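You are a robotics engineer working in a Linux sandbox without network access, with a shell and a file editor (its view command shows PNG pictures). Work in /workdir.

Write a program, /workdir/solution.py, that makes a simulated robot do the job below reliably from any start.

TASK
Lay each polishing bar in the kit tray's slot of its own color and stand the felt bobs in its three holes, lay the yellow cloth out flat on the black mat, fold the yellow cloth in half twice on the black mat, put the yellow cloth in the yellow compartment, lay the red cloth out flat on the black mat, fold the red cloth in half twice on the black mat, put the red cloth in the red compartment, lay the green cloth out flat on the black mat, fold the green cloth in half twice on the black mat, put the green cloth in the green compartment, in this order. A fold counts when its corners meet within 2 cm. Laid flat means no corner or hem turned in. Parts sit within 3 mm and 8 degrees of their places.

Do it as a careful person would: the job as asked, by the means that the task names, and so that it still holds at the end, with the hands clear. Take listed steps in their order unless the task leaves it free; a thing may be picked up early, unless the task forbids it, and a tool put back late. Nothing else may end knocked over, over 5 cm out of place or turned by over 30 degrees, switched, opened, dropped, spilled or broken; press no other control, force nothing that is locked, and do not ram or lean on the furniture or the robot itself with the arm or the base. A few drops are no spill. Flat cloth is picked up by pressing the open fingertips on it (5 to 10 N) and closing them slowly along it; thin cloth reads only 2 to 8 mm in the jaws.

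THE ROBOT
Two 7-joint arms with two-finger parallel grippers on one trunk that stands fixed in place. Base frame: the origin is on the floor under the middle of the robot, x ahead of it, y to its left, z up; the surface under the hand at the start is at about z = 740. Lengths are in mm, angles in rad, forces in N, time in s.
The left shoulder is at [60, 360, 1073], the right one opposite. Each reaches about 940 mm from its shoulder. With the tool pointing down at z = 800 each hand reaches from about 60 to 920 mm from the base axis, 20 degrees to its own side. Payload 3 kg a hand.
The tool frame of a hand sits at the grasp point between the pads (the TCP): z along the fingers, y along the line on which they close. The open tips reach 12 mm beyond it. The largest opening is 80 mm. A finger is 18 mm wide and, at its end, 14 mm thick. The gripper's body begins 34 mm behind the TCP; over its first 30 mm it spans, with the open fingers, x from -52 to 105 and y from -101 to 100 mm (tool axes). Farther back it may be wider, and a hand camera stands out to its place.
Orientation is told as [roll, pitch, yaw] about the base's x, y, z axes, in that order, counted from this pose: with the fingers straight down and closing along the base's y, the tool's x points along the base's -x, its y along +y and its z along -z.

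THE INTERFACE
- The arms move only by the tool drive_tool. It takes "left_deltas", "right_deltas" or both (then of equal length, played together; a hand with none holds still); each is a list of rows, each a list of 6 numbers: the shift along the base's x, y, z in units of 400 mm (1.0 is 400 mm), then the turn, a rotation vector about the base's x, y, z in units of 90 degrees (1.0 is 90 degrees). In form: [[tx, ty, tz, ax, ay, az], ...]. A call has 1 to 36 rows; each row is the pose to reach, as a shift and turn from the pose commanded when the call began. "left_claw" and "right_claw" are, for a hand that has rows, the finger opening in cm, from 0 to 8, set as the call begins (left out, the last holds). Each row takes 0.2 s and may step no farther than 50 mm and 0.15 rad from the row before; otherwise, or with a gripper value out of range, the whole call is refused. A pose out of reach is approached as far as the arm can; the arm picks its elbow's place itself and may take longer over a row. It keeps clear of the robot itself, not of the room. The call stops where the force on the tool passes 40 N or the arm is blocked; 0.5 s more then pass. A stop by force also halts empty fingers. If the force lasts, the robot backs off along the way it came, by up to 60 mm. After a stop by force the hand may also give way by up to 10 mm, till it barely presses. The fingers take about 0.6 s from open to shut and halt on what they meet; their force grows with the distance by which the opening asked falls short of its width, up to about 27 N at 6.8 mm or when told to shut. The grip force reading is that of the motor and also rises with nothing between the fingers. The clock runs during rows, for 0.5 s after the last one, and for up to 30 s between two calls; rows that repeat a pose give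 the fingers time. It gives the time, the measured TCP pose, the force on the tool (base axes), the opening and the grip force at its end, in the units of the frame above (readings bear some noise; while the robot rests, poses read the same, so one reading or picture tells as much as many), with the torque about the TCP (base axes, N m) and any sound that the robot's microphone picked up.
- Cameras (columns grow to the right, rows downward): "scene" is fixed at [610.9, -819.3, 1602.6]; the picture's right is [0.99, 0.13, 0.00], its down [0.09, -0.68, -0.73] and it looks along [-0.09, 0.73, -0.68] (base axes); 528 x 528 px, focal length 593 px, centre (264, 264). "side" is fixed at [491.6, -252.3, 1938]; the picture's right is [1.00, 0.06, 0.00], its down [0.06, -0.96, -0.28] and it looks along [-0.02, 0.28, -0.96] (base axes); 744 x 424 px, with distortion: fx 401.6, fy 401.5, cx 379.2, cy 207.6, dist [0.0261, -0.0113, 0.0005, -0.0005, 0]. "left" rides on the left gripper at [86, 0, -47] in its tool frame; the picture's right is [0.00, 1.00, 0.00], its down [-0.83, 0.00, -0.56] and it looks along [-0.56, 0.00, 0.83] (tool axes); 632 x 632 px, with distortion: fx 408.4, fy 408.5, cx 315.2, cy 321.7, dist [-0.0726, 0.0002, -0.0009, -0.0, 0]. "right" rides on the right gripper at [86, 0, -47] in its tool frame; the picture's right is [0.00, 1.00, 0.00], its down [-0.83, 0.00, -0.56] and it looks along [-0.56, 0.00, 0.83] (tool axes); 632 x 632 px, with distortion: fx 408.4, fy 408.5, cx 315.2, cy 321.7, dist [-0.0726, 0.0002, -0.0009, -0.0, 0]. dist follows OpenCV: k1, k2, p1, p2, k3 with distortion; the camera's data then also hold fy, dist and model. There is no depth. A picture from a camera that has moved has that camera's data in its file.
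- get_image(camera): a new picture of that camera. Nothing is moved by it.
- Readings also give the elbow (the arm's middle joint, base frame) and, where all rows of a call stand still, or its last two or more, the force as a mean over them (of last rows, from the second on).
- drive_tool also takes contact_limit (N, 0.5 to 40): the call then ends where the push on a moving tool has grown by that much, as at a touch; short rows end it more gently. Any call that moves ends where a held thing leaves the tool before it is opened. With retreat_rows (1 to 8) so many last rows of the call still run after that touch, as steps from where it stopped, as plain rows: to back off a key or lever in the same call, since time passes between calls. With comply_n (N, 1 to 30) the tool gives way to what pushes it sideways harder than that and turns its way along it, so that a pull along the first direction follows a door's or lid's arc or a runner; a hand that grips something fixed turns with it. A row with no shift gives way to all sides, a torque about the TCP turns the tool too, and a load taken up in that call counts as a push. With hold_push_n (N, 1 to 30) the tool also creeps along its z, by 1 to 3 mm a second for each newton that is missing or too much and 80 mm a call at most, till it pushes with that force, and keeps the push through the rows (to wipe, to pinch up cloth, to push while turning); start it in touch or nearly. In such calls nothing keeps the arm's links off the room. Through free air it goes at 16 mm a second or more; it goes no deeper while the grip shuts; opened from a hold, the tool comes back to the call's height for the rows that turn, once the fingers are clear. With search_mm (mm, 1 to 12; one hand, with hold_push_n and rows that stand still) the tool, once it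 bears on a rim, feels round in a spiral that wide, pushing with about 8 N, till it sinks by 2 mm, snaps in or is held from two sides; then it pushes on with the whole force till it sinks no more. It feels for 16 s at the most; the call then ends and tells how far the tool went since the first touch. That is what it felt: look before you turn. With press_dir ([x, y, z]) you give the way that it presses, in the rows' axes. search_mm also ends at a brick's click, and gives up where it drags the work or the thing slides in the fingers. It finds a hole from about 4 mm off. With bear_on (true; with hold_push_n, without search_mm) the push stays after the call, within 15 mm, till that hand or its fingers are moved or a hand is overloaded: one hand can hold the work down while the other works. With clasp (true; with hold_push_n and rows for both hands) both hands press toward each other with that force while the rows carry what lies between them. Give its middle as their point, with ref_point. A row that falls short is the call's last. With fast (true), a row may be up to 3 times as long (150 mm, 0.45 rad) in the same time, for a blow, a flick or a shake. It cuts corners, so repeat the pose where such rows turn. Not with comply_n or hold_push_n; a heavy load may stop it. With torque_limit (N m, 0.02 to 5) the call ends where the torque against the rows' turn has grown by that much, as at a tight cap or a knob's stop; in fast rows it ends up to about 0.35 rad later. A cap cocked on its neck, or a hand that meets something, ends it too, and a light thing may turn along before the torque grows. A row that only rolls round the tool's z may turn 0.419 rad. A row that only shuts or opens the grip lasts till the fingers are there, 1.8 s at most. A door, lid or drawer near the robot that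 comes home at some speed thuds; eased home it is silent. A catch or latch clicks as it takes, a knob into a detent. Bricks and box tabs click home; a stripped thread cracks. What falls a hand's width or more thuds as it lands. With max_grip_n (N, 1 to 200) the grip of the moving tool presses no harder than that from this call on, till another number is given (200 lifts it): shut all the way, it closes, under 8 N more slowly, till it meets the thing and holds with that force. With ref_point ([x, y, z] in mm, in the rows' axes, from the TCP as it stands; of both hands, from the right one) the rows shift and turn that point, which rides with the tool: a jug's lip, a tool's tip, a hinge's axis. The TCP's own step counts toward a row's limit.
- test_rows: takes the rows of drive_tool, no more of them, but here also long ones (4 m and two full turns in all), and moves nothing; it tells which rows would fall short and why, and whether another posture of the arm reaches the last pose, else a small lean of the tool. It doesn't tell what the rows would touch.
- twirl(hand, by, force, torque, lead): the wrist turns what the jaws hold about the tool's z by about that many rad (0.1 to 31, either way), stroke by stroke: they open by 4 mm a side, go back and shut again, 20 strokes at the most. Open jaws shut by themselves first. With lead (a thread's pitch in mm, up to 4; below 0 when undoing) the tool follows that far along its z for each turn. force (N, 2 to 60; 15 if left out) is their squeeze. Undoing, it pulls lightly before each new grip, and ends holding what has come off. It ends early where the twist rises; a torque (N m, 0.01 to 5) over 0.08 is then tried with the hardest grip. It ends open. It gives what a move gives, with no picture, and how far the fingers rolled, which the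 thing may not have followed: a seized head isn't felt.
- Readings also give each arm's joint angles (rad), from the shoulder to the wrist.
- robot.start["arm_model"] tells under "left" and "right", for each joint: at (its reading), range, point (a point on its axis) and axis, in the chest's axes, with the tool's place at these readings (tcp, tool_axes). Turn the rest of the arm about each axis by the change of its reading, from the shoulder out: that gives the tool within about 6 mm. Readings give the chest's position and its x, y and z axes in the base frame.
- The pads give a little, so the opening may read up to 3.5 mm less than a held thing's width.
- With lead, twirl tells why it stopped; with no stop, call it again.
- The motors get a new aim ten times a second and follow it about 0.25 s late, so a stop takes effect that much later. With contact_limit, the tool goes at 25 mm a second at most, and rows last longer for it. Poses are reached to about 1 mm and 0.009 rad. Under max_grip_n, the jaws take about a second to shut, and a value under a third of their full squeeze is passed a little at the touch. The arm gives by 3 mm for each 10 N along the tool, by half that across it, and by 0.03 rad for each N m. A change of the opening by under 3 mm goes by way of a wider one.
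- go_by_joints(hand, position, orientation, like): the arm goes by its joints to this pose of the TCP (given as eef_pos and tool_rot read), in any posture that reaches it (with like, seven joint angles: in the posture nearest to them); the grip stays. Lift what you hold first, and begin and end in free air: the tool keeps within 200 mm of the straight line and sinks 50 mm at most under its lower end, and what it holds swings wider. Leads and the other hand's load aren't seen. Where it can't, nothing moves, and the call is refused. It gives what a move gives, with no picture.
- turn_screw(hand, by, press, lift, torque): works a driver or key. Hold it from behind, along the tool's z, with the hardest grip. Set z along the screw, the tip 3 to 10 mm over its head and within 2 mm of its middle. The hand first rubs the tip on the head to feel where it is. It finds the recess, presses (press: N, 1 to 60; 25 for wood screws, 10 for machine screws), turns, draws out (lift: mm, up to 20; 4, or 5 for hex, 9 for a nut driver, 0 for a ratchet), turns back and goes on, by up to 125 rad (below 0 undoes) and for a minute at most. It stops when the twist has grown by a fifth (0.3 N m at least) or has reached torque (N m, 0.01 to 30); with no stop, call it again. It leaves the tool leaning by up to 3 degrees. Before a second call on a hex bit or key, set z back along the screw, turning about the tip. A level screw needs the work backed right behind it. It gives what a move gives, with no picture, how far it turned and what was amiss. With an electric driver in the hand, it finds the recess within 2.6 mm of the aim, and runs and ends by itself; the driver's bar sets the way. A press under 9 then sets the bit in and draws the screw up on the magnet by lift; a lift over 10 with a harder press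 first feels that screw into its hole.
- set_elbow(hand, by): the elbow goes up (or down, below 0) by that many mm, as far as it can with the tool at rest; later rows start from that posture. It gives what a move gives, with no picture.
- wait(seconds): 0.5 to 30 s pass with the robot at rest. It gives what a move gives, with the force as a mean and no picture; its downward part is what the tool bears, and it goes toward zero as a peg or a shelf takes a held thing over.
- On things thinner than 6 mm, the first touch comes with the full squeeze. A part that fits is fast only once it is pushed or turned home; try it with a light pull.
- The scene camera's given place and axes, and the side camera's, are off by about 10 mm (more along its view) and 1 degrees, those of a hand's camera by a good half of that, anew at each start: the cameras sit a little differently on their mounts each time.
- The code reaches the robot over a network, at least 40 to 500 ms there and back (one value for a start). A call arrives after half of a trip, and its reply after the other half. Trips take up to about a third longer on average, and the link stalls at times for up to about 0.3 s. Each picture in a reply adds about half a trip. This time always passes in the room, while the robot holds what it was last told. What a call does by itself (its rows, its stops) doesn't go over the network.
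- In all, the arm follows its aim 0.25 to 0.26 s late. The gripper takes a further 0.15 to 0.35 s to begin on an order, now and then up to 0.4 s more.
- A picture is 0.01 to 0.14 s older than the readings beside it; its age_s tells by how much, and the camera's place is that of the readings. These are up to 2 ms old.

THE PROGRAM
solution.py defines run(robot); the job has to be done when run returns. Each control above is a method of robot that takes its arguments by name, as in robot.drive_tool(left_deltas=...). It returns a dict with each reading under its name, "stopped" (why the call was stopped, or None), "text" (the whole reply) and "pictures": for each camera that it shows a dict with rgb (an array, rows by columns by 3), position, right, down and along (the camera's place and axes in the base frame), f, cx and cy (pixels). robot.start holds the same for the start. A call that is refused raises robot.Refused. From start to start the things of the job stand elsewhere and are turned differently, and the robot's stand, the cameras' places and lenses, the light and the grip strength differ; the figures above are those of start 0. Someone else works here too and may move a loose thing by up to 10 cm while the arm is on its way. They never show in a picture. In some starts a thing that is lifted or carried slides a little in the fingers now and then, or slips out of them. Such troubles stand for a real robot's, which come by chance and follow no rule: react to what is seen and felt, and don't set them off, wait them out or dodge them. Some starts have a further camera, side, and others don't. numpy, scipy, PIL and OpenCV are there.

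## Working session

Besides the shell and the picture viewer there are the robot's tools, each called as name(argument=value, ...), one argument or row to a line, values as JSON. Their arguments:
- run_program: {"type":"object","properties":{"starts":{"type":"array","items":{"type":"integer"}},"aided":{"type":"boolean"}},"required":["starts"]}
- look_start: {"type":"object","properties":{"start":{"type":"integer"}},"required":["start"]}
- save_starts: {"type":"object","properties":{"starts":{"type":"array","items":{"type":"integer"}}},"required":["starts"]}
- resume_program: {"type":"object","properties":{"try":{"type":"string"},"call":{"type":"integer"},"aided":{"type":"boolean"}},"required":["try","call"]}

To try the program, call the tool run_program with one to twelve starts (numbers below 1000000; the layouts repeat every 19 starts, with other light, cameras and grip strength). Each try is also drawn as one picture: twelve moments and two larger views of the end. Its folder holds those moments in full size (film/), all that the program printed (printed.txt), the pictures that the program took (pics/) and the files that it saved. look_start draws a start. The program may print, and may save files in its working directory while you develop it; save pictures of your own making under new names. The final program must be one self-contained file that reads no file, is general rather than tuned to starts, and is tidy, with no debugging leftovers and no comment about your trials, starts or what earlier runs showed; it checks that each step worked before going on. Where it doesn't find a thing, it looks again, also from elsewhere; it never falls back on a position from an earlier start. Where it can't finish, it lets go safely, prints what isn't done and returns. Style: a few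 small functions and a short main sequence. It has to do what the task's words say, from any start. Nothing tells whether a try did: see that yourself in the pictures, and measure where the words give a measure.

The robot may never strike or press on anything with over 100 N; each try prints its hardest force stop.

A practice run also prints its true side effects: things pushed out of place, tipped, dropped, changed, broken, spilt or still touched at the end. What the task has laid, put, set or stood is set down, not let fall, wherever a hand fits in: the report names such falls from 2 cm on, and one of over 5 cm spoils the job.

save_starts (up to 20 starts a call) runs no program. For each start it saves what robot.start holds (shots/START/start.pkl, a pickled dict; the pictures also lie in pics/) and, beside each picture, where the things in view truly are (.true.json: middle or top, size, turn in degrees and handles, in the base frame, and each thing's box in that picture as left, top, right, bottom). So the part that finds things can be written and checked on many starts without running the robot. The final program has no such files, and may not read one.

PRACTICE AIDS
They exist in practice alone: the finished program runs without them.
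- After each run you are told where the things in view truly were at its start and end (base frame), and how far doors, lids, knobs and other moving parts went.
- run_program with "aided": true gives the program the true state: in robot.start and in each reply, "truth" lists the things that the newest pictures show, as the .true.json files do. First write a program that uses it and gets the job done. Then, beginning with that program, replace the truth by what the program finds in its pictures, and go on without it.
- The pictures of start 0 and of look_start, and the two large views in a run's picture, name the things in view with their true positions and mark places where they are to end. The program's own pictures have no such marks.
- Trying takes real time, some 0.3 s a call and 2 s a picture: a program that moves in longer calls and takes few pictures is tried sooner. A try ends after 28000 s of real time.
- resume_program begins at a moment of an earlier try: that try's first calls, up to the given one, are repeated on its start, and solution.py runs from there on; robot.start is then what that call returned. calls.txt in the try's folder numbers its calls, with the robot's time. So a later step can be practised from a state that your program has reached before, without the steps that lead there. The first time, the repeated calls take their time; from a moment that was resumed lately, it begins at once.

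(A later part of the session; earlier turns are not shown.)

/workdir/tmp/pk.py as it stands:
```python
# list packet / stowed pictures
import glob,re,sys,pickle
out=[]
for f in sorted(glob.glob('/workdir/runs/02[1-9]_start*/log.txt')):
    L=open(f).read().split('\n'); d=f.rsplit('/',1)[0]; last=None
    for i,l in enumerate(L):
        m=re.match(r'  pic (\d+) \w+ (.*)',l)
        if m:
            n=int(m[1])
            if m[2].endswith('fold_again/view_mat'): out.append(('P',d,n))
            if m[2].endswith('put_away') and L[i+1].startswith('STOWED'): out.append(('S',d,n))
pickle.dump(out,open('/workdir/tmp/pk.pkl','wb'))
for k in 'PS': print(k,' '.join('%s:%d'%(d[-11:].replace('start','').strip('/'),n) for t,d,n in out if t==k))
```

run_program(
  starts=[0,1,2,3,4,5,6,7,8,10,15,17],
  aided=true,
)

```text
start 0: the program ran to its end; ended at 676 s after 379 calls; force stops 3, the hardest at 40 N; side effects: none; picture: runs/026_start0/film.png
truly, at the start (base frame, mm): felt bob middle [728.0, -94.0, 772.0], turned -62.0 degrees; felt bob middle [747.0, -129.0, 772.0], turned -62.0 degrees; felt bob middle [766.0, -165.0, 772.0], turned -62.0 degrees; white polishing bar middle [732.0, 62.0, 752.0], turned -96.0 degrees; brown polishing bar middle [690.0, 1.0, 752.0], turned -97.0 degrees; blue polishing bar middle [714.0, 140.0, 752.0], turned -94.0 degrees; yellow cloth middle [430.0, 384.0, 755.0]; black mat top [480.0, 130.0, 743.0], turned -90.0 degrees; yellow compartment top [427.0, -122.0, 746.0], turned -90.0 degrees; red cloth middle [602.0, 380.0, 753.0]; red compartment top [427.0, -288.0, 746.0], turned -90.0 degrees; green cloth middle [716.0, 236.0, 755.0]; green compartment top [593.0, -288.0, 746.0], turned -90.0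 degrees; cream impeller middle [385.0, -550.0, 746.0], turned -76.0 degrees; hose tail middle [560.0, -545.0, 776.0], turned -90.0 degrees; cream impeller middle [467.0, -550.0, 746.0], turned -68.0 degrees
truly, at the end (base frame, mm): felt bob middle [728.0, -94.0, 772.0], turned -62.0 degrees; felt bob middle [747.0, -129.0, 772.0], turned -62.0 degrees; felt bob middle [766.0, -165.0, 772.0], turned -62.0 degrees; white polishing bar middle [732.0, 62.0, 752.0], turned -96.0 degrees; brown polishing bar middle [734.0, -9.0, 752.0], turned -109.0 degrees; blue polishing bar middle [714.0, 140.0, 752.0], turned -94.0 degrees; yellow cloth middle [427.0, 383.0, 753.0]; black mat top [480.0, 130.0, 743.0], turned -90.0 degrees; yellow compartment top [427.0, -122.0, 746.0], turned -90.0 degrees; red cloth middle [423.0, -295.0, 750.0]; red compartment top [427.0, -288.0, 746.0], turned -90.0 degrees; green cloth middle [589.0, -289.0, 751.0]; green compartment top [593.0, -288.0, 746.0], turned -90.0 degrees; polishing kit tray middle [510.0, -205.0, 757.0], turned -90.0 degrees; red poppet middle [560.0, -489.0, 765.0], turned -90.0 degrees; narrow drilled block middle [747.0, -129.0, 751.0], turned -62.0 degrees
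red: done
green: done

start 1: the program ran to its end; ended at 593 s after 334 calls; force stops 1, the hardest at 40 N; side effects: none; picture: runs/026_start1/film.png
truly, at the start (base frame, mm): felt bob middle [761.0, -102.0, 772.0], turned -120.0 degrees; felt bob middle [741.0, -137.0, 772.0], turned -120.0 degrees; felt bob middle [721.0, -172.0, 772.0], turned -120.0 degrees; white polishing bar middle [714.0, 56.0, 752.0], turned -87.0 degrees; brown polishing bar middle [690.0, -2.0, 752.0], turned -92.0 degrees; blue polishing bar middle [722.0, 137.0, 752.0], turned -81.0 degrees; yellow cloth middle [430.0, 384.0, 755.0]; black mat top [480.0, 130.0, 743.0], turned -90.0 degrees; yellow compartment top [427.0, -122.0, 746.0], turned -90.0 degrees; red cloth middle [602.0, 380.0, 753.0]; red compartment top [427.0, -288.0, 746.0], turned -90.0 degrees; green cloth middle [716.0, 236.0, 755.0]; green compartment top [593.0, -288.0, 746.0], turned -90.0 degrees; narrow drilled block middle [741.0, -137.0, 751.0], turned -120.0 degrees; polishing kit tray middle [510.0, -205.0, 757.0], turned -90.0 degrees; red poppet middle [560.0, -489.0, 765.0], turned -90.0 degrees
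truly, at the end (base frame, mm): felt bob middle [761.0, -102.0, 772.0], turned -120.0 degrees; felt bob middle [741.0, -137.0, 772.0], turned -120.0 degrees; felt bob middle [721.0, -172.0, 772.0], turned -120.0 degrees; white polishing bar middle [738.0, 60.0, 752.0], turned -81.0 degrees; brown polishing bar middle [690.0, -2.0, 752.0], turned -92.0 degrees; blue polishing bar middle [722.0, 137.0, 752.0], turned -81.0 degrees; yellow cloth middle [427.0, -124.0, 750.0]; black mat top [480.0, 130.0, 743.0], turned -90.0 degrees; yellow compartment top [427.0, -122.0, 746.0], turned -90.0 degrees; red cloth middle [602.0, 380.0, 753.0]; red compartment top [427.0, -288.0, 746.0], turned -90.0 degrees; green cloth middle [716.0, 237.0, 755.0]; green compartment top [593.0, -288.0, 746.0], turned -90.0 degrees; red poppet middle [560.0, -489.0, 765.0], turned -90.0 degrees; hose tail middle [560.0, -545.0, 776.0], turned -90.0 degrees; cream impeller middle [467.0, -550.0, 746.0], turned -68.0 degrees
yellow: done
yellow: the fingers missed the cloth
yellow: the fingers missed the cloth
yellow: the fingers missed the cloth

start 2: the program ran to its end; ended at 577 s after 324 calls; force stops 1, the hardest at 40 N; side effects: none; picture: runs/026_start2/film.png
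truly, at the start (base frame, mm): felt bob middle [797.0, 0.0, 772.0], turned -66.0 degrees; felt bob middle [813.0, -37.0, 772.0], turned -66.0 degrees; felt bob middle [830.0, -73.0, 772.0], turned -66.0 degrees; white polishing bar middle [690.0, 58.0, 752.0], turned -87.0 degrees; brown polishing bar middle [701.0, 0.0, 752.0], turned -83.0 degrees; blue polishing bar middle [736.0, 131.0, 752.0], turned -77.0 degrees; yellow cloth middle [430.0, 384.0, 755.0]; black mat top [480.0, 130.0, 743.0], turned -90.0 degrees; yellow compartment top [427.0, -122.0, 746.0], turned -90.0 degrees; red cloth middle [602.0, 380.0, 753.0]; red compartment top [427.0, -288.0, 746.0], turned -90.0 degrees; green cloth middle [716.0, 236.0, 755.0]; green compartment top [593.0, -288.0, 746.0], turned -90.0 degrees; cream impeller middle [385.0, -550.0, 746.0], turned -76.0 degrees; hose tail middle [560.0, -545.0, 776.0], turned -90.0 degrees; cream impeller middle [467.0, -550.0, 746.0], turned -68.0 degrees
truly, at the end (base frame, mm): felt bob middle [797.0, 0.0, 772.0], turned -66.0 degrees; felt bob middle [813.0, -37.0, 772.0], turned -66.0 degrees; felt bob middle [830.0, -73.0, 772.0], turned -66.0 degrees; white polishing bar middle [739.0, 61.0, 752.0], turned -87.0 degrees; brown polishing bar middle [701.0, 0.0, 752.0], turned -83.0 degrees; blue polishing bar middle [736.0, 131.0, 752.0], turned -77.0 degrees; yellow cloth middle [414.0, 379.0, 754.0]; black mat top [480.0, 130.0, 743.0], turned -90.0 degrees; yellow compartment top [427.0, -122.0, 746.0], turned -90.0 degrees; red cloth middle [418.0, -289.0, 751.0]; red compartment top [427.0, -288.0, 746.0], turned -90.0 degrees; green cloth middle [716.0, 237.0, 755.0]; green compartment top [593.0, -288.0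, 746.0], turned -90.0 degrees; red poppet middle [560.0, -489.0, 765.0], turned -90.0 degrees; hose tail middle [560.0, -545.0, 776.0], turned -90.0 degrees; cream impeller middle [467.0, -550.0, 746.0], turned -68.0 degrees
red: the cloth does not lie flat
red: done
red: the fingers missed the cloth

start 3: the program ran to its end; ended at 585 s after 323 calls; force stops 0; side effects: none; picture: runs/026_start3/film.png
truly, at the start (base frame, mm): felt bob middle [727.0, -130.0, 772.0], turned -59.0 degrees; felt bob middle [748.0, -164.0, 772.0], turned -59.0 degrees; felt bob middle [768.0, -198.0, 772.0], turned -59.0 degrees; white polishing bar middle [680.0, 59.0, 752.0], turned -82.0 degrees; brown polishing bar middle [712.0, 5.0, 752.0], turned -87.0 degrees; blue polishing bar middle [692.0, 132.0, 752.0], turned -108.0 degrees; yellow cloth middle [430.0, 384.0, 755.0]; black mat top [480.0, 130.0, 743.0], turned -90.0 degrees; yellow compartment top [427.0, -122.0, 746.0], turned -90.0 degrees; red cloth middle [602.0, 380.0, 753.0]; red compartment top [427.0, -288.0, 746.0], turned -90.0 degrees; green cloth middle [716.0, 236.0, 755.0]; green compartment top [593.0, -288.0, 746.0], turned -90.0 degrees; polishing kit tray middle [510.0, -205.0, 757.0], turned -90.0 degrees; narrow drilled block middle [748.0, -164.0, 751.0], turned -59.0 degrees; red poppet middle [560.0, -489.0, 765.0], turned -90.0 degrees
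truly, at the end (base frame, mm): felt bob middle [727.0, -130.0, 772.0], turned -59.0 degrees; felt bob middle [748.0, -164.0, 772.0], turned -59.0 degrees; felt bob middle [768.0, -198.0, 772.0], turned -59.0 degrees; white polishing bar middle [688.0, 60.0, 752.0], turned -81.0 degrees; brown polishing bar middle [714.0, 4.0, 752.0], turned -86.0 degrees; blue polishing bar middle [692.0, 132.0, 752.0], turned -108.0 degrees; yellow cloth middle [426.0, 383.0, 754.0]; black mat top [480.0, 130.0, 743.0], turned -90.0 degrees; yellow compartment top [427.0, -122.0, 746.0], turned -90.0 degrees; red cloth middle [602.0, 380.0, 753.0]; red compartment top [427.0, -288.0, 746.0], turned -90.0 degrees; green cloth middle [573.0, -296.0, 750.0]; green compartment top [593.0, -288.0, 746.0], turned -90.0 degrees; red poppet middle [560.0, -489.0, 765.0], turned -90.0 degrees; hose tail middle [560.0, -545.0, 776.0], turned -90.0 degrees; cream impeller middle [467.0, -550.0, 746.0], turned -68.0 degrees
green: done
green: the fingers missed the cloth
green: the fingers missed the cloth
green: the fingers missed the cloth

start 4: the program ran to its end; ended at 735 s after 402 calls; force stops 0; side effects: none; picture: runs/026_start4/film.png
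truly, at the start (base frame, mm): felt bob middle [762.0, -127.0, 772.0], turned -100.0 degrees; felt bob middle [755.0, -167.0, 772.0], turned -100.0 degrees; felt bob middle [748.0, -206.0, 772.0], turned -100.0 degrees; white polishing bar middle [693.0, 59.0, 752.0], turned -78.0 degrees; brown polishing bar middle [731.0, -1.0, 752.0], turned -95.0 degrees; blue polishing bar middle [741.0, 123.0, 752.0], turned -82.0 degrees; yellow cloth middle [430.0, 384.0, 755.0]; black mat top [480.0, 130.0, 743.0], turned -90.0 degrees; yellow compartment top [427.0, -122.0, 746.0], turned -90.0 degrees; red cloth middle [602.0, 380.0, 753.0]; red compartment top [427.0, -288.0, 746.0], turned -90.0 degrees; green cloth middle [716.0, 236.0, 755.0]; green compartment top [593.0, -288.0, 746.0], turned -90.0 degrees; polishing kit tray middle [510.0, -205.0, 757.0], turned -90.0 degrees; narrow drilled block middle [755.0, -167.0, 751.0], turned -100.0 degrees
truly, at the end (base frame, mm): felt bob middle [762.0, -127.0, 772.0], turned -100.0 degrees; felt bob middle [755.0, -167.0, 772.0], turned -100.0 degrees; felt bob middle [748.0, -206.0, 772.0], turned -100.0 degrees; white polishing bar middle [736.0, 66.0, 752.0], turned -73.0 degrees; brown polishing bar middle [731.0, -2.0, 752.0], turned -94.0 degrees; blue polishing bar middle [741.0, 123.0, 752.0], turned -82.0 degrees; yellow cloth middle [386.0, 379.0, 752.0]; black mat top [480.0, 130.0, 743.0], turned -90.0 degrees; yellow compartment top [427.0, -122.0, 746.0], turned -90.0 degrees; red cloth middle [420.0, -293.0, 751.0]; red compartment top [427.0, -288.0, 746.0], turned -90.0 degrees; green cloth middle [551.0, -271.0, 762.0]; green compartment top [593.0, -288.0, 746.0], turned -90.0 degrees; polishing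 kit tray middle [510.0, -205.0, 757.0], turned -90.0 degrees; red poppet middle [560.0, -489.0, 765.0], turned -90.0 degrees; narrow drilled block middle [755.0, -167.0, 751.0], turned -100.0 degrees
red: done
the left arm stays as it is bent
green: done

start 5: the program ran to its end; ended at 576 s after 334 calls; force stops 1, the hardest at 40 N; side effects: none; picture: runs/026_start5/film.png
truly, at the start (base frame, mm): felt bob middle [762.0, -82.0, 772.0], turned -62.0 degrees; felt bob middle [781.0, -117.0, 772.0], turned -62.0 degrees; felt bob middle [800.0, -152.0, 772.0], turned -62.0 degrees; white polishing bar middle [717.0, 60.0, 752.0], turned -82.0 degrees; brown polishing bar middle [701.0, 3.0, 752.0], turned -83.0 degrees; blue polishing bar middle [699.0, 124.0, 752.0], turned -73.0 degrees; yellow cloth middle [429.0, 384.0, 755.0]; black mat top [480.0, 130.0, 743.0], turned -90.0 degrees; yellow compartment top [427.0, -122.0, 746.0], turned -90.0 degrees; red cloth middle [602.0, 380.0, 753.0]; red compartment top [427.0, -288.0, 746.0], turned -90.0 degrees; green cloth middle [716.0, 237.0, 755.0]; green compartment top [593.0, -288.0, 746.0], turned -90.0 degrees; polishing kit tray middle [510.0, -205.0, 757.0], turned -90.0 degrees; narrow drilled block middle [781.0, -117.0, 751.0], turned -62.0 degrees; brass taper plug middle [416.0, 784.0, 769.0], turned -56.0 degrees
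truly, at the end (base frame, mm): felt bob middle [762.0, -82.0, 772.0], turned -62.0 degrees; felt bob middle [781.0, -117.0, 772.0], turned -62.0 degrees; felt bob middle [800.0, -152.0, 772.0], turned -62.0 degrees; white polishing bar middle [736.0, 64.0, 752.0], turned -79.0 degrees; brown polishing bar middle [701.0, 3.0, 752.0], turned -83.0 degrees; blue polishing bar middle [699.0, 124.0, 752.0], turned -73.0 degrees; yellow cloth middle [413.0, -127.0, 750.0]; black mat top [480.0, 130.0, 743.0], turned -90.0 degrees; yellow compartment top [427.0, -122.0, 746.0], turned -90.0 degrees; red cloth middle [602.0, 380.0, 753.0]; red compartment top [427.0, -288.0, 746.0], turned -90.0 degrees; green cloth middle [717.0, 237.0, 755.0]; green compartment top [593.0, -288.0, 746.0], turned -90.0 degrees; red poppet middle [560.0, -489.0, 765.0], turned -90.0 degrees; hose tail middle [560.0, -545.0, 776.0], turned -90.0 degrees; cream impeller middle [467.0, -550.0, 746.0], turned -68.0 degrees
yellow: done
yellow: the fingers missed the cloth
yellow: the fingers missed the cloth
yellow: the fingers missed the cloth

start 6: the program ran to its end; ended at 606 s after 326 calls; force stops 0; side effects: none; picture: runs/026_start6/film.png
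truly, at the start (base frame, mm): felt bob middle [798.0, -35.0, 772.0], turned -102.0 degrees; felt bob middle [790.0, -74.0, 772.0], turned -102.0 degrees; felt bob middle [782.0, -113.0, 772.0], turned -102.0 degrees; white polishing bar middle [684.0, 70.0, 752.0], turned -95.0 degrees; brown polishing bar middle [678.0, 6.0, 752.0], turned -93.0 degrees; blue polishing bar middle [697.0, 130.0, 752.0], turned -88.0 degrees; yellow cloth middle [429.0, 384.0, 755.0]; black mat top [480.0, 130.0, 743.0], turned -90.0 degrees; yellow compartment top [427.0, -122.0, 746.0], turned -90.0 degrees; red cloth middle [602.0, 380.0, 753.0]; red compartment top [427.0, -288.0, 746.0], turned -90.0 degrees; green cloth middle [716.0, 237.0, 755.0]; green compartment top [593.0, -288.0, 746.0], turned -90.0 degrees; polishing kit tray middle [510.0, -205.0, 757.0], turned -90.0 degrees; narrow drilled block middle [790.0, -74.0, 751.0], turned -102.0 degrees
truly, at the end (base frame, mm): felt bob middle [798.0, -35.0, 772.0], turned -102.0 degrees; felt bob middle [790.0, -74.0, 772.0], turned -102.0 degrees; felt bob middle [782.0, -113.0, 772.0], turned -102.0 degrees; white polishing bar middle [684.0, 70.0, 752.0], turned -95.0 degrees; brown polishing bar middle [691.0, -2.0, 754.0], turned -75.0 degrees; blue polishing bar middle [697.0, 130.0, 752.0], turned -88.0 degrees; yellow cloth middle [419.0, 383.0, 754.0]; black mat top [480.0, 130.0, 743.0], turned -90.0 degrees; yellow compartment top [427.0, -122.0, 746.0], turned -90.0 degrees; red cloth middle [407.0, -290.0, 750.0]; red compartment top [427.0, -288.0, 746.0], turned -90.0 degrees; green cloth middle [716.0, 237.0, 755.0]; green compartment top [593.0, -288.0, 746.0], turned -90.0 degrees; red poppet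 middle [560.0, -489.0, 765.0], turned -90.0 degrees; hose tail middle [560.0, -545.0, 776.0], turned -90.0 degrees; cream impeller middle [467.0, -550.0, 746.0], turned -68.0 degrees
red: done
red: the fingers missed the cloth
red: the fingers missed the cloth
red: the fingers missed the cloth

start 7: the program ran to its end; ended at 708 s after 344 calls; force stops 0; side effects: none; picture: runs/026_start7/film.png
truly, at the start (base frame, mm): felt bob middle [746.0, -133.0, 772.0], turned -85.0 degrees; felt bob middle [749.0, -173.0, 772.0], turned -85.0 degrees; felt bob middle [753.0, -212.0, 772.0], turned -85.0 degrees; white polishing bar middle [707.0, 57.0, 752.0], turned -77.0 degrees; brown polishing bar middle [690.0, -2.0, 752.0], turned -92.0 degrees; blue polishing bar middle [738.0, 131.0, 752.0], turned -76.0 degrees; yellow cloth middle [430.0, 384.0, 755.0]; black mat top [480.0, 130.0, 743.0], turned -90.0 degrees; yellow compartment top [427.0, -122.0, 746.0], turned -90.0 degrees; red cloth middle [602.0, 380.0, 753.0]; red compartment top [427.0, -288.0, 746.0], turned -90.0 degrees; green cloth middle [716.0, 236.0, 755.0]; green compartment top [593.0, -288.0, 746.0], turned -90.0 degrees; narrow drilled block middle [749.0, -173.0, 751.0], turned -85.0 degrees; polishing kit tray middle [510.0, -205.0, 757.0], turned -90.0 degrees
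truly, at the end (base frame, mm): felt bob middle [746.0, -133.0, 772.0], turned -85.0 degrees; felt bob middle [749.0, -173.0, 772.0], turned -85.0 degrees; felt bob middle [753.0, -212.0, 772.0], turned -85.0 degrees; white polishing bar middle [735.0, 66.0, 752.0], turned -69.0 degrees; brown polishing bar middle [690.0, -2.0, 752.0], turned -92.0 degrees; blue polishing bar middle [738.0, 131.0, 752.0], turned -76.0 degrees; yellow cloth middle [404.0, 385.0, 754.0]; black mat top [480.0, 130.0, 743.0], turned -90.0 degrees; yellow compartment top [427.0, -122.0, 746.0], turned -90.0 degrees; red cloth middle [602.0, 380.0, 753.0]; red compartment top [427.0, -288.0, 746.0], turned -90.0 degrees; green cloth middle [467.0, 125.0, 744.0]; green compartment top [593.0, -288.0, 746.0], turned -90.0 degrees; red poppet middle [560.0, -489.0, 765.0], turned -90.0 degrees; hose tail middle [560.0, -545.0, 776.0], turned -90.0 degrees; cream impeller middle [467.0, -550.0, 746.0], turned -68.0 degrees
green: the cloth does not lie flat
green: the cloth does not lie flat
green: the cloth does not lie flat

start 8: the program ran to its end; ended at 791 s after 372 calls; force stops 1, the hardest at 40 N; side effects: pk green is still touched; picture: runs/026_start8/film.png
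truly, at the start (base frame, mm): felt bob middle [761.0, -61.0, 772.0], turned -96.0 degrees; felt bob middle [757.0, -101.0, 772.0], turned -96.0 degrees; felt bob middle [753.0, -141.0, 772.0], turned -96.0 degrees; white polishing bar middle [721.0, 51.0, 752.0], turned -81.0 degrees; brown polishing bar middle [690.0, -2.0, 752.0], turned -92.0 degrees; blue polishing bar middle [709.0, 144.0, 752.0], turned -91.0 degrees; yellow cloth middle [430.0, 384.0, 755.0]; black mat top [480.0, 130.0, 743.0], turned -90.0 degrees; yellow compartment top [427.0, -122.0, 746.0], turned -90.0 degrees; red cloth middle [602.0, 380.0, 753.0]; red compartment top [427.0, -288.0, 746.0], turned -90.0 degrees; green cloth middle [716.0, 236.0, 755.0]; green compartment top [593.0, -288.0, 746.0], turned -90.0 degrees; polishing kit tray middle [510.0, -205.0, 757.0], turned -90.0 degrees; narrow drilled block middle [757.0, -101.0, 751.0], turned -96.0 degrees
truly, at the end (base frame, mm): felt bob middle [761.0, -61.0, 772.0], turned -96.0 degrees; felt bob middle [757.0, -101.0, 772.0], turned -96.0 degrees; felt bob middle [753.0, -141.0, 772.0], turned -96.0 degrees; white polishing bar middle [739.0, 55.0, 752.0], turned -78.0 degrees; brown polishing bar middle [734.0, -11.0, 752.0], turned -105.0 degrees; blue polishing bar middle [709.0, 144.0, 752.0], turned -91.0 degrees; yellow cloth middle [411.0, 387.0, 753.0]; black mat top [480.0, 130.0, 743.0], turned -90.0 degrees; yellow compartment top [427.0, -122.0, 746.0], turned -90.0 degrees; red cloth middle [382.0, -279.0, 761.0]; red compartment top [427.0, -288.0, 746.0], turned -90.0 degrees; green cloth middle [497.0, 144.0, 746.0]; green compartment top [593.0, -288.0, 746.0], turned -90.0 degrees; polishing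 kit tray middle [510.0, -205.0, 757.0], turned -90.0 degrees; narrow drilled block middle [757.0, -101.0, 751.0], turned -96.0 degrees
red: done

start 10: the program ran to its end; ended at 613 s after 349 calls; force stops 0; side effects: none; picture: runs/026_start10/film.png
truly, at the start (base frame, mm): felt bob middle [737.0, -75.0, 772.0], turned -103.0 degrees; felt bob middle [729.0, -114.0, 772.0], turned -103.0 degrees; felt bob middle [720.0, -153.0, 772.0], turned -103.0 degrees; white polishing bar middle [720.0, 54.0, 752.0], turned -89.0 degrees; brown polishing bar middle [700.0, 5.0, 752.0], turned -93.0 degrees; blue polishing bar middle [698.0, 123.0, 752.0], turned -72.0 degrees; yellow cloth middle [429.0, 384.0, 755.0]; black mat top [480.0, 130.0, 743.0], turned -90.0 degrees; yellow compartment top [427.0, -122.0, 746.0], turned -90.0 degrees; red cloth middle [602.0, 380.0, 753.0]; red compartment top [427.0, -288.0, 746.0], turned -90.0 degrees; green cloth middle [716.0, 237.0, 755.0]; green compartment top [593.0, -288.0, 746.0], turned -90.0 degrees; polishing kit tray middle [510.0, -205.0, 757.0], turned -90.0 degrees; narrow drilled block middle [729.0, -114.0, 751.0], turned -103.0 degrees
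truly, at the end (base frame, mm): felt bob middle [737.0, -75.0, 772.0], turned -103.0 degrees; felt bob middle [729.0, -114.0, 772.0], turned -103.0 degrees; felt bob middle [720.0, -153.0, 772.0], turned -103.0 degrees; white polishing bar middle [740.0, 56.0, 752.0], turned -87.0 degrees; brown polishing bar middle [700.0, 5.0, 752.0], turned -93.0 degrees; blue polishing bar middle [698.0, 123.0, 752.0], turned -72.0 degrees; yellow cloth middle [421.0, 383.0, 754.0]; black mat top [480.0, 130.0, 743.0], turned -90.0 degrees; yellow compartment top [427.0, -122.0, 746.0], turned -90.0 degrees; red cloth middle [425.0, -291.0, 750.0]; red compartment top [427.0, -288.0, 746.0], turned -90.0 degrees; green cloth middle [716.0, 237.0, 755.0]; green compartment top [593.0, -288.0, 746.0], turned -90.0 degrees; red poppet middle [560.0, -489.0, 765.0], turned -90.0 degrees; hose tail middle [560.0, -545.0, 776.0], turned -90.0 degrees; cream impeller middle [467.0, -550.0, 746.0], turned -68.0 degrees
red: the cloth does not lie flat
red: done
red: the fingers missed the cloth
red: the fingers missed the cloth

start 15: the program ran to its end; ended at 635 s after 333 calls; force stops 13, the hardest at 40 N; side effects: none; picture: runs/026_start15/film.png
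truly, at the start (base frame, mm): felt bob middle [712.0, -91.0, 772.0], turned -108.0 degrees; felt bob middle [700.0, -129.0, 772.0], turned -108.0 degrees; felt bob middle [688.0, -167.0, 772.0], turned -108.0 degrees; white polishing bar middle [676.0, 103.0, 752.0], turned -84.0 degrees; brown polishing bar middle [640.0, 48.0, 752.0], turned -92.0 degrees; blue polishing bar middle [694.0, 154.0, 752.0], turned -88.0 degrees; yellow cloth middle [380.0, 434.0, 755.0]; black mat top [430.0, 180.0, 743.0], turned -90.0 degrees; yellow compartment top [377.0, -72.0, 746.0], turned -90.0 degrees; red cloth middle [552.0, 430.0, 753.0]; red compartment top [377.0, -238.0, 746.0], turned -90.0 degrees; green cloth middle [666.0, 286.0, 755.0]; green compartment top [543.0, -238.0, 746.0], turned -90.0 degrees; polishing kit tray middle [460.0, -155.0, 757.0], turned -90.0 degrees
truly, at the end (base frame, mm): felt bob middle [712.0, -91.0, 772.0], turned -108.0 degrees; felt bob middle [700.0, -129.0, 772.0], turned -108.0 degrees; felt bob middle [688.0, -167.0, 772.0], turned -108.0 degrees; white polishing bar middle [688.0, 105.0, 752.0], turned -81.0 degrees; brown polishing bar middle [640.0, 48.0, 752.0], turned -92.0 degrees; blue polishing bar middle [694.0, 154.0, 752.0], turned -88.0 degrees; yellow cloth middle [374.0, 433.0, 755.0]; black mat top [430.0, 180.0, 743.0], turned -90.0 degrees; yellow compartment top [377.0, -72.0, 746.0], turned -90.0 degrees; red cloth middle [373.0, -242.0, 750.0]; red compartment top [377.0, -238.0, 746.0], turned -90.0 degrees; green cloth middle [667.0, 287.0, 755.0]; green compartment top [543.0, -238.0, 746.0], turned -90.0 degrees; red poppet middle [510.0, -439.0, 765.0], turned -90.0 degrees; hose tail middle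 [510.0, -495.0, 776.0], turned -90.0 degrees; small drilled block middle [510.0, -465.0, 751.0], turned -90.0 degrees
red: done
red: the fingers missed the cloth
red: the fingers missed the cloth

start 17: the program ran to its end; ended at 587 s after 297 calls; force stops 0; side effects: none; picture: runs/026_start17/film.png
truly, at the start (base frame, mm): felt bob middle [811.0, -42.0, 772.0], turned -106.0 degrees; felt bob middle [800.0, -81.0, 772.0], turned -106.0 degrees; felt bob middle [789.0, -119.0, 772.0], turned -106.0 degrees; white polishing bar middle [784.0, 114.0, 752.0], turned -91.0 degrees; brown polishing bar middle [789.0, 52.0, 752.0], turned -88.0 degrees; blue polishing bar middle [764.0, 173.0, 752.0], turned -109.0 degrees; yellow cloth middle [480.0, 434.0, 755.0]; black mat top [530.0, 180.0, 743.0], turned -90.0 degrees; yellow compartment top [477.0, -72.0, 746.0], turned -90.0 degrees; red cloth middle [652.0, 430.0, 753.0]; red compartment top [477.0, -238.0, 746.0], turned -90.0 degrees; green cloth middle [766.0, 286.0, 755.0]; green compartment top [643.0, -238.0, 746.0], turned -90.0 degrees; cream impeller middle [435.0, -585.0, 746.0], turned -90.0 degrees; cream impeller middle [435.0, -500.0, 746.0], turned -76.0 degrees; cream impeller middle [517.0, -585.0, 746.0], turned -99.0 degrees
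truly, at the end (base frame, mm): felt bob middle [811.0, -42.0, 772.0], turned -106.0 degrees; felt bob middle [800.0, -81.0, 772.0], turned -106.0 degrees; felt bob middle [789.0, -119.0, 772.0], turned -106.0 degrees; white polishing bar middle [784.0, 114.0, 752.0], turned -91.0 degrees; brown polishing bar middle [789.0, 52.0, 752.0], turned -88.0 degrees; blue polishing bar middle [764.0, 173.0, 752.0], turned -109.0 degrees; yellow cloth middle [463.0, -74.0, 749.0]; black mat top [530.0, 180.0, 743.0], turned -90.0 degrees; yellow compartment top [477.0, -72.0, 746.0], turned -90.0 degrees; red cloth middle [652.0, 430.0, 753.0]; red compartment top [477.0, -238.0, 746.0], turned -90.0 degrees; green cloth middle [768.0, 287.0, 755.0]; green compartment top [643.0, -238.0, 746.0], turned -90.0 degrees; polishing kit tray middle [560.0, -155.0, 757.0], turned -90.0 degrees; narrow drilled block middle [800.0, -81.0, 751.0], turned -106.0 degrees
yellow: the cloth does not lie flat
yellow: done
```

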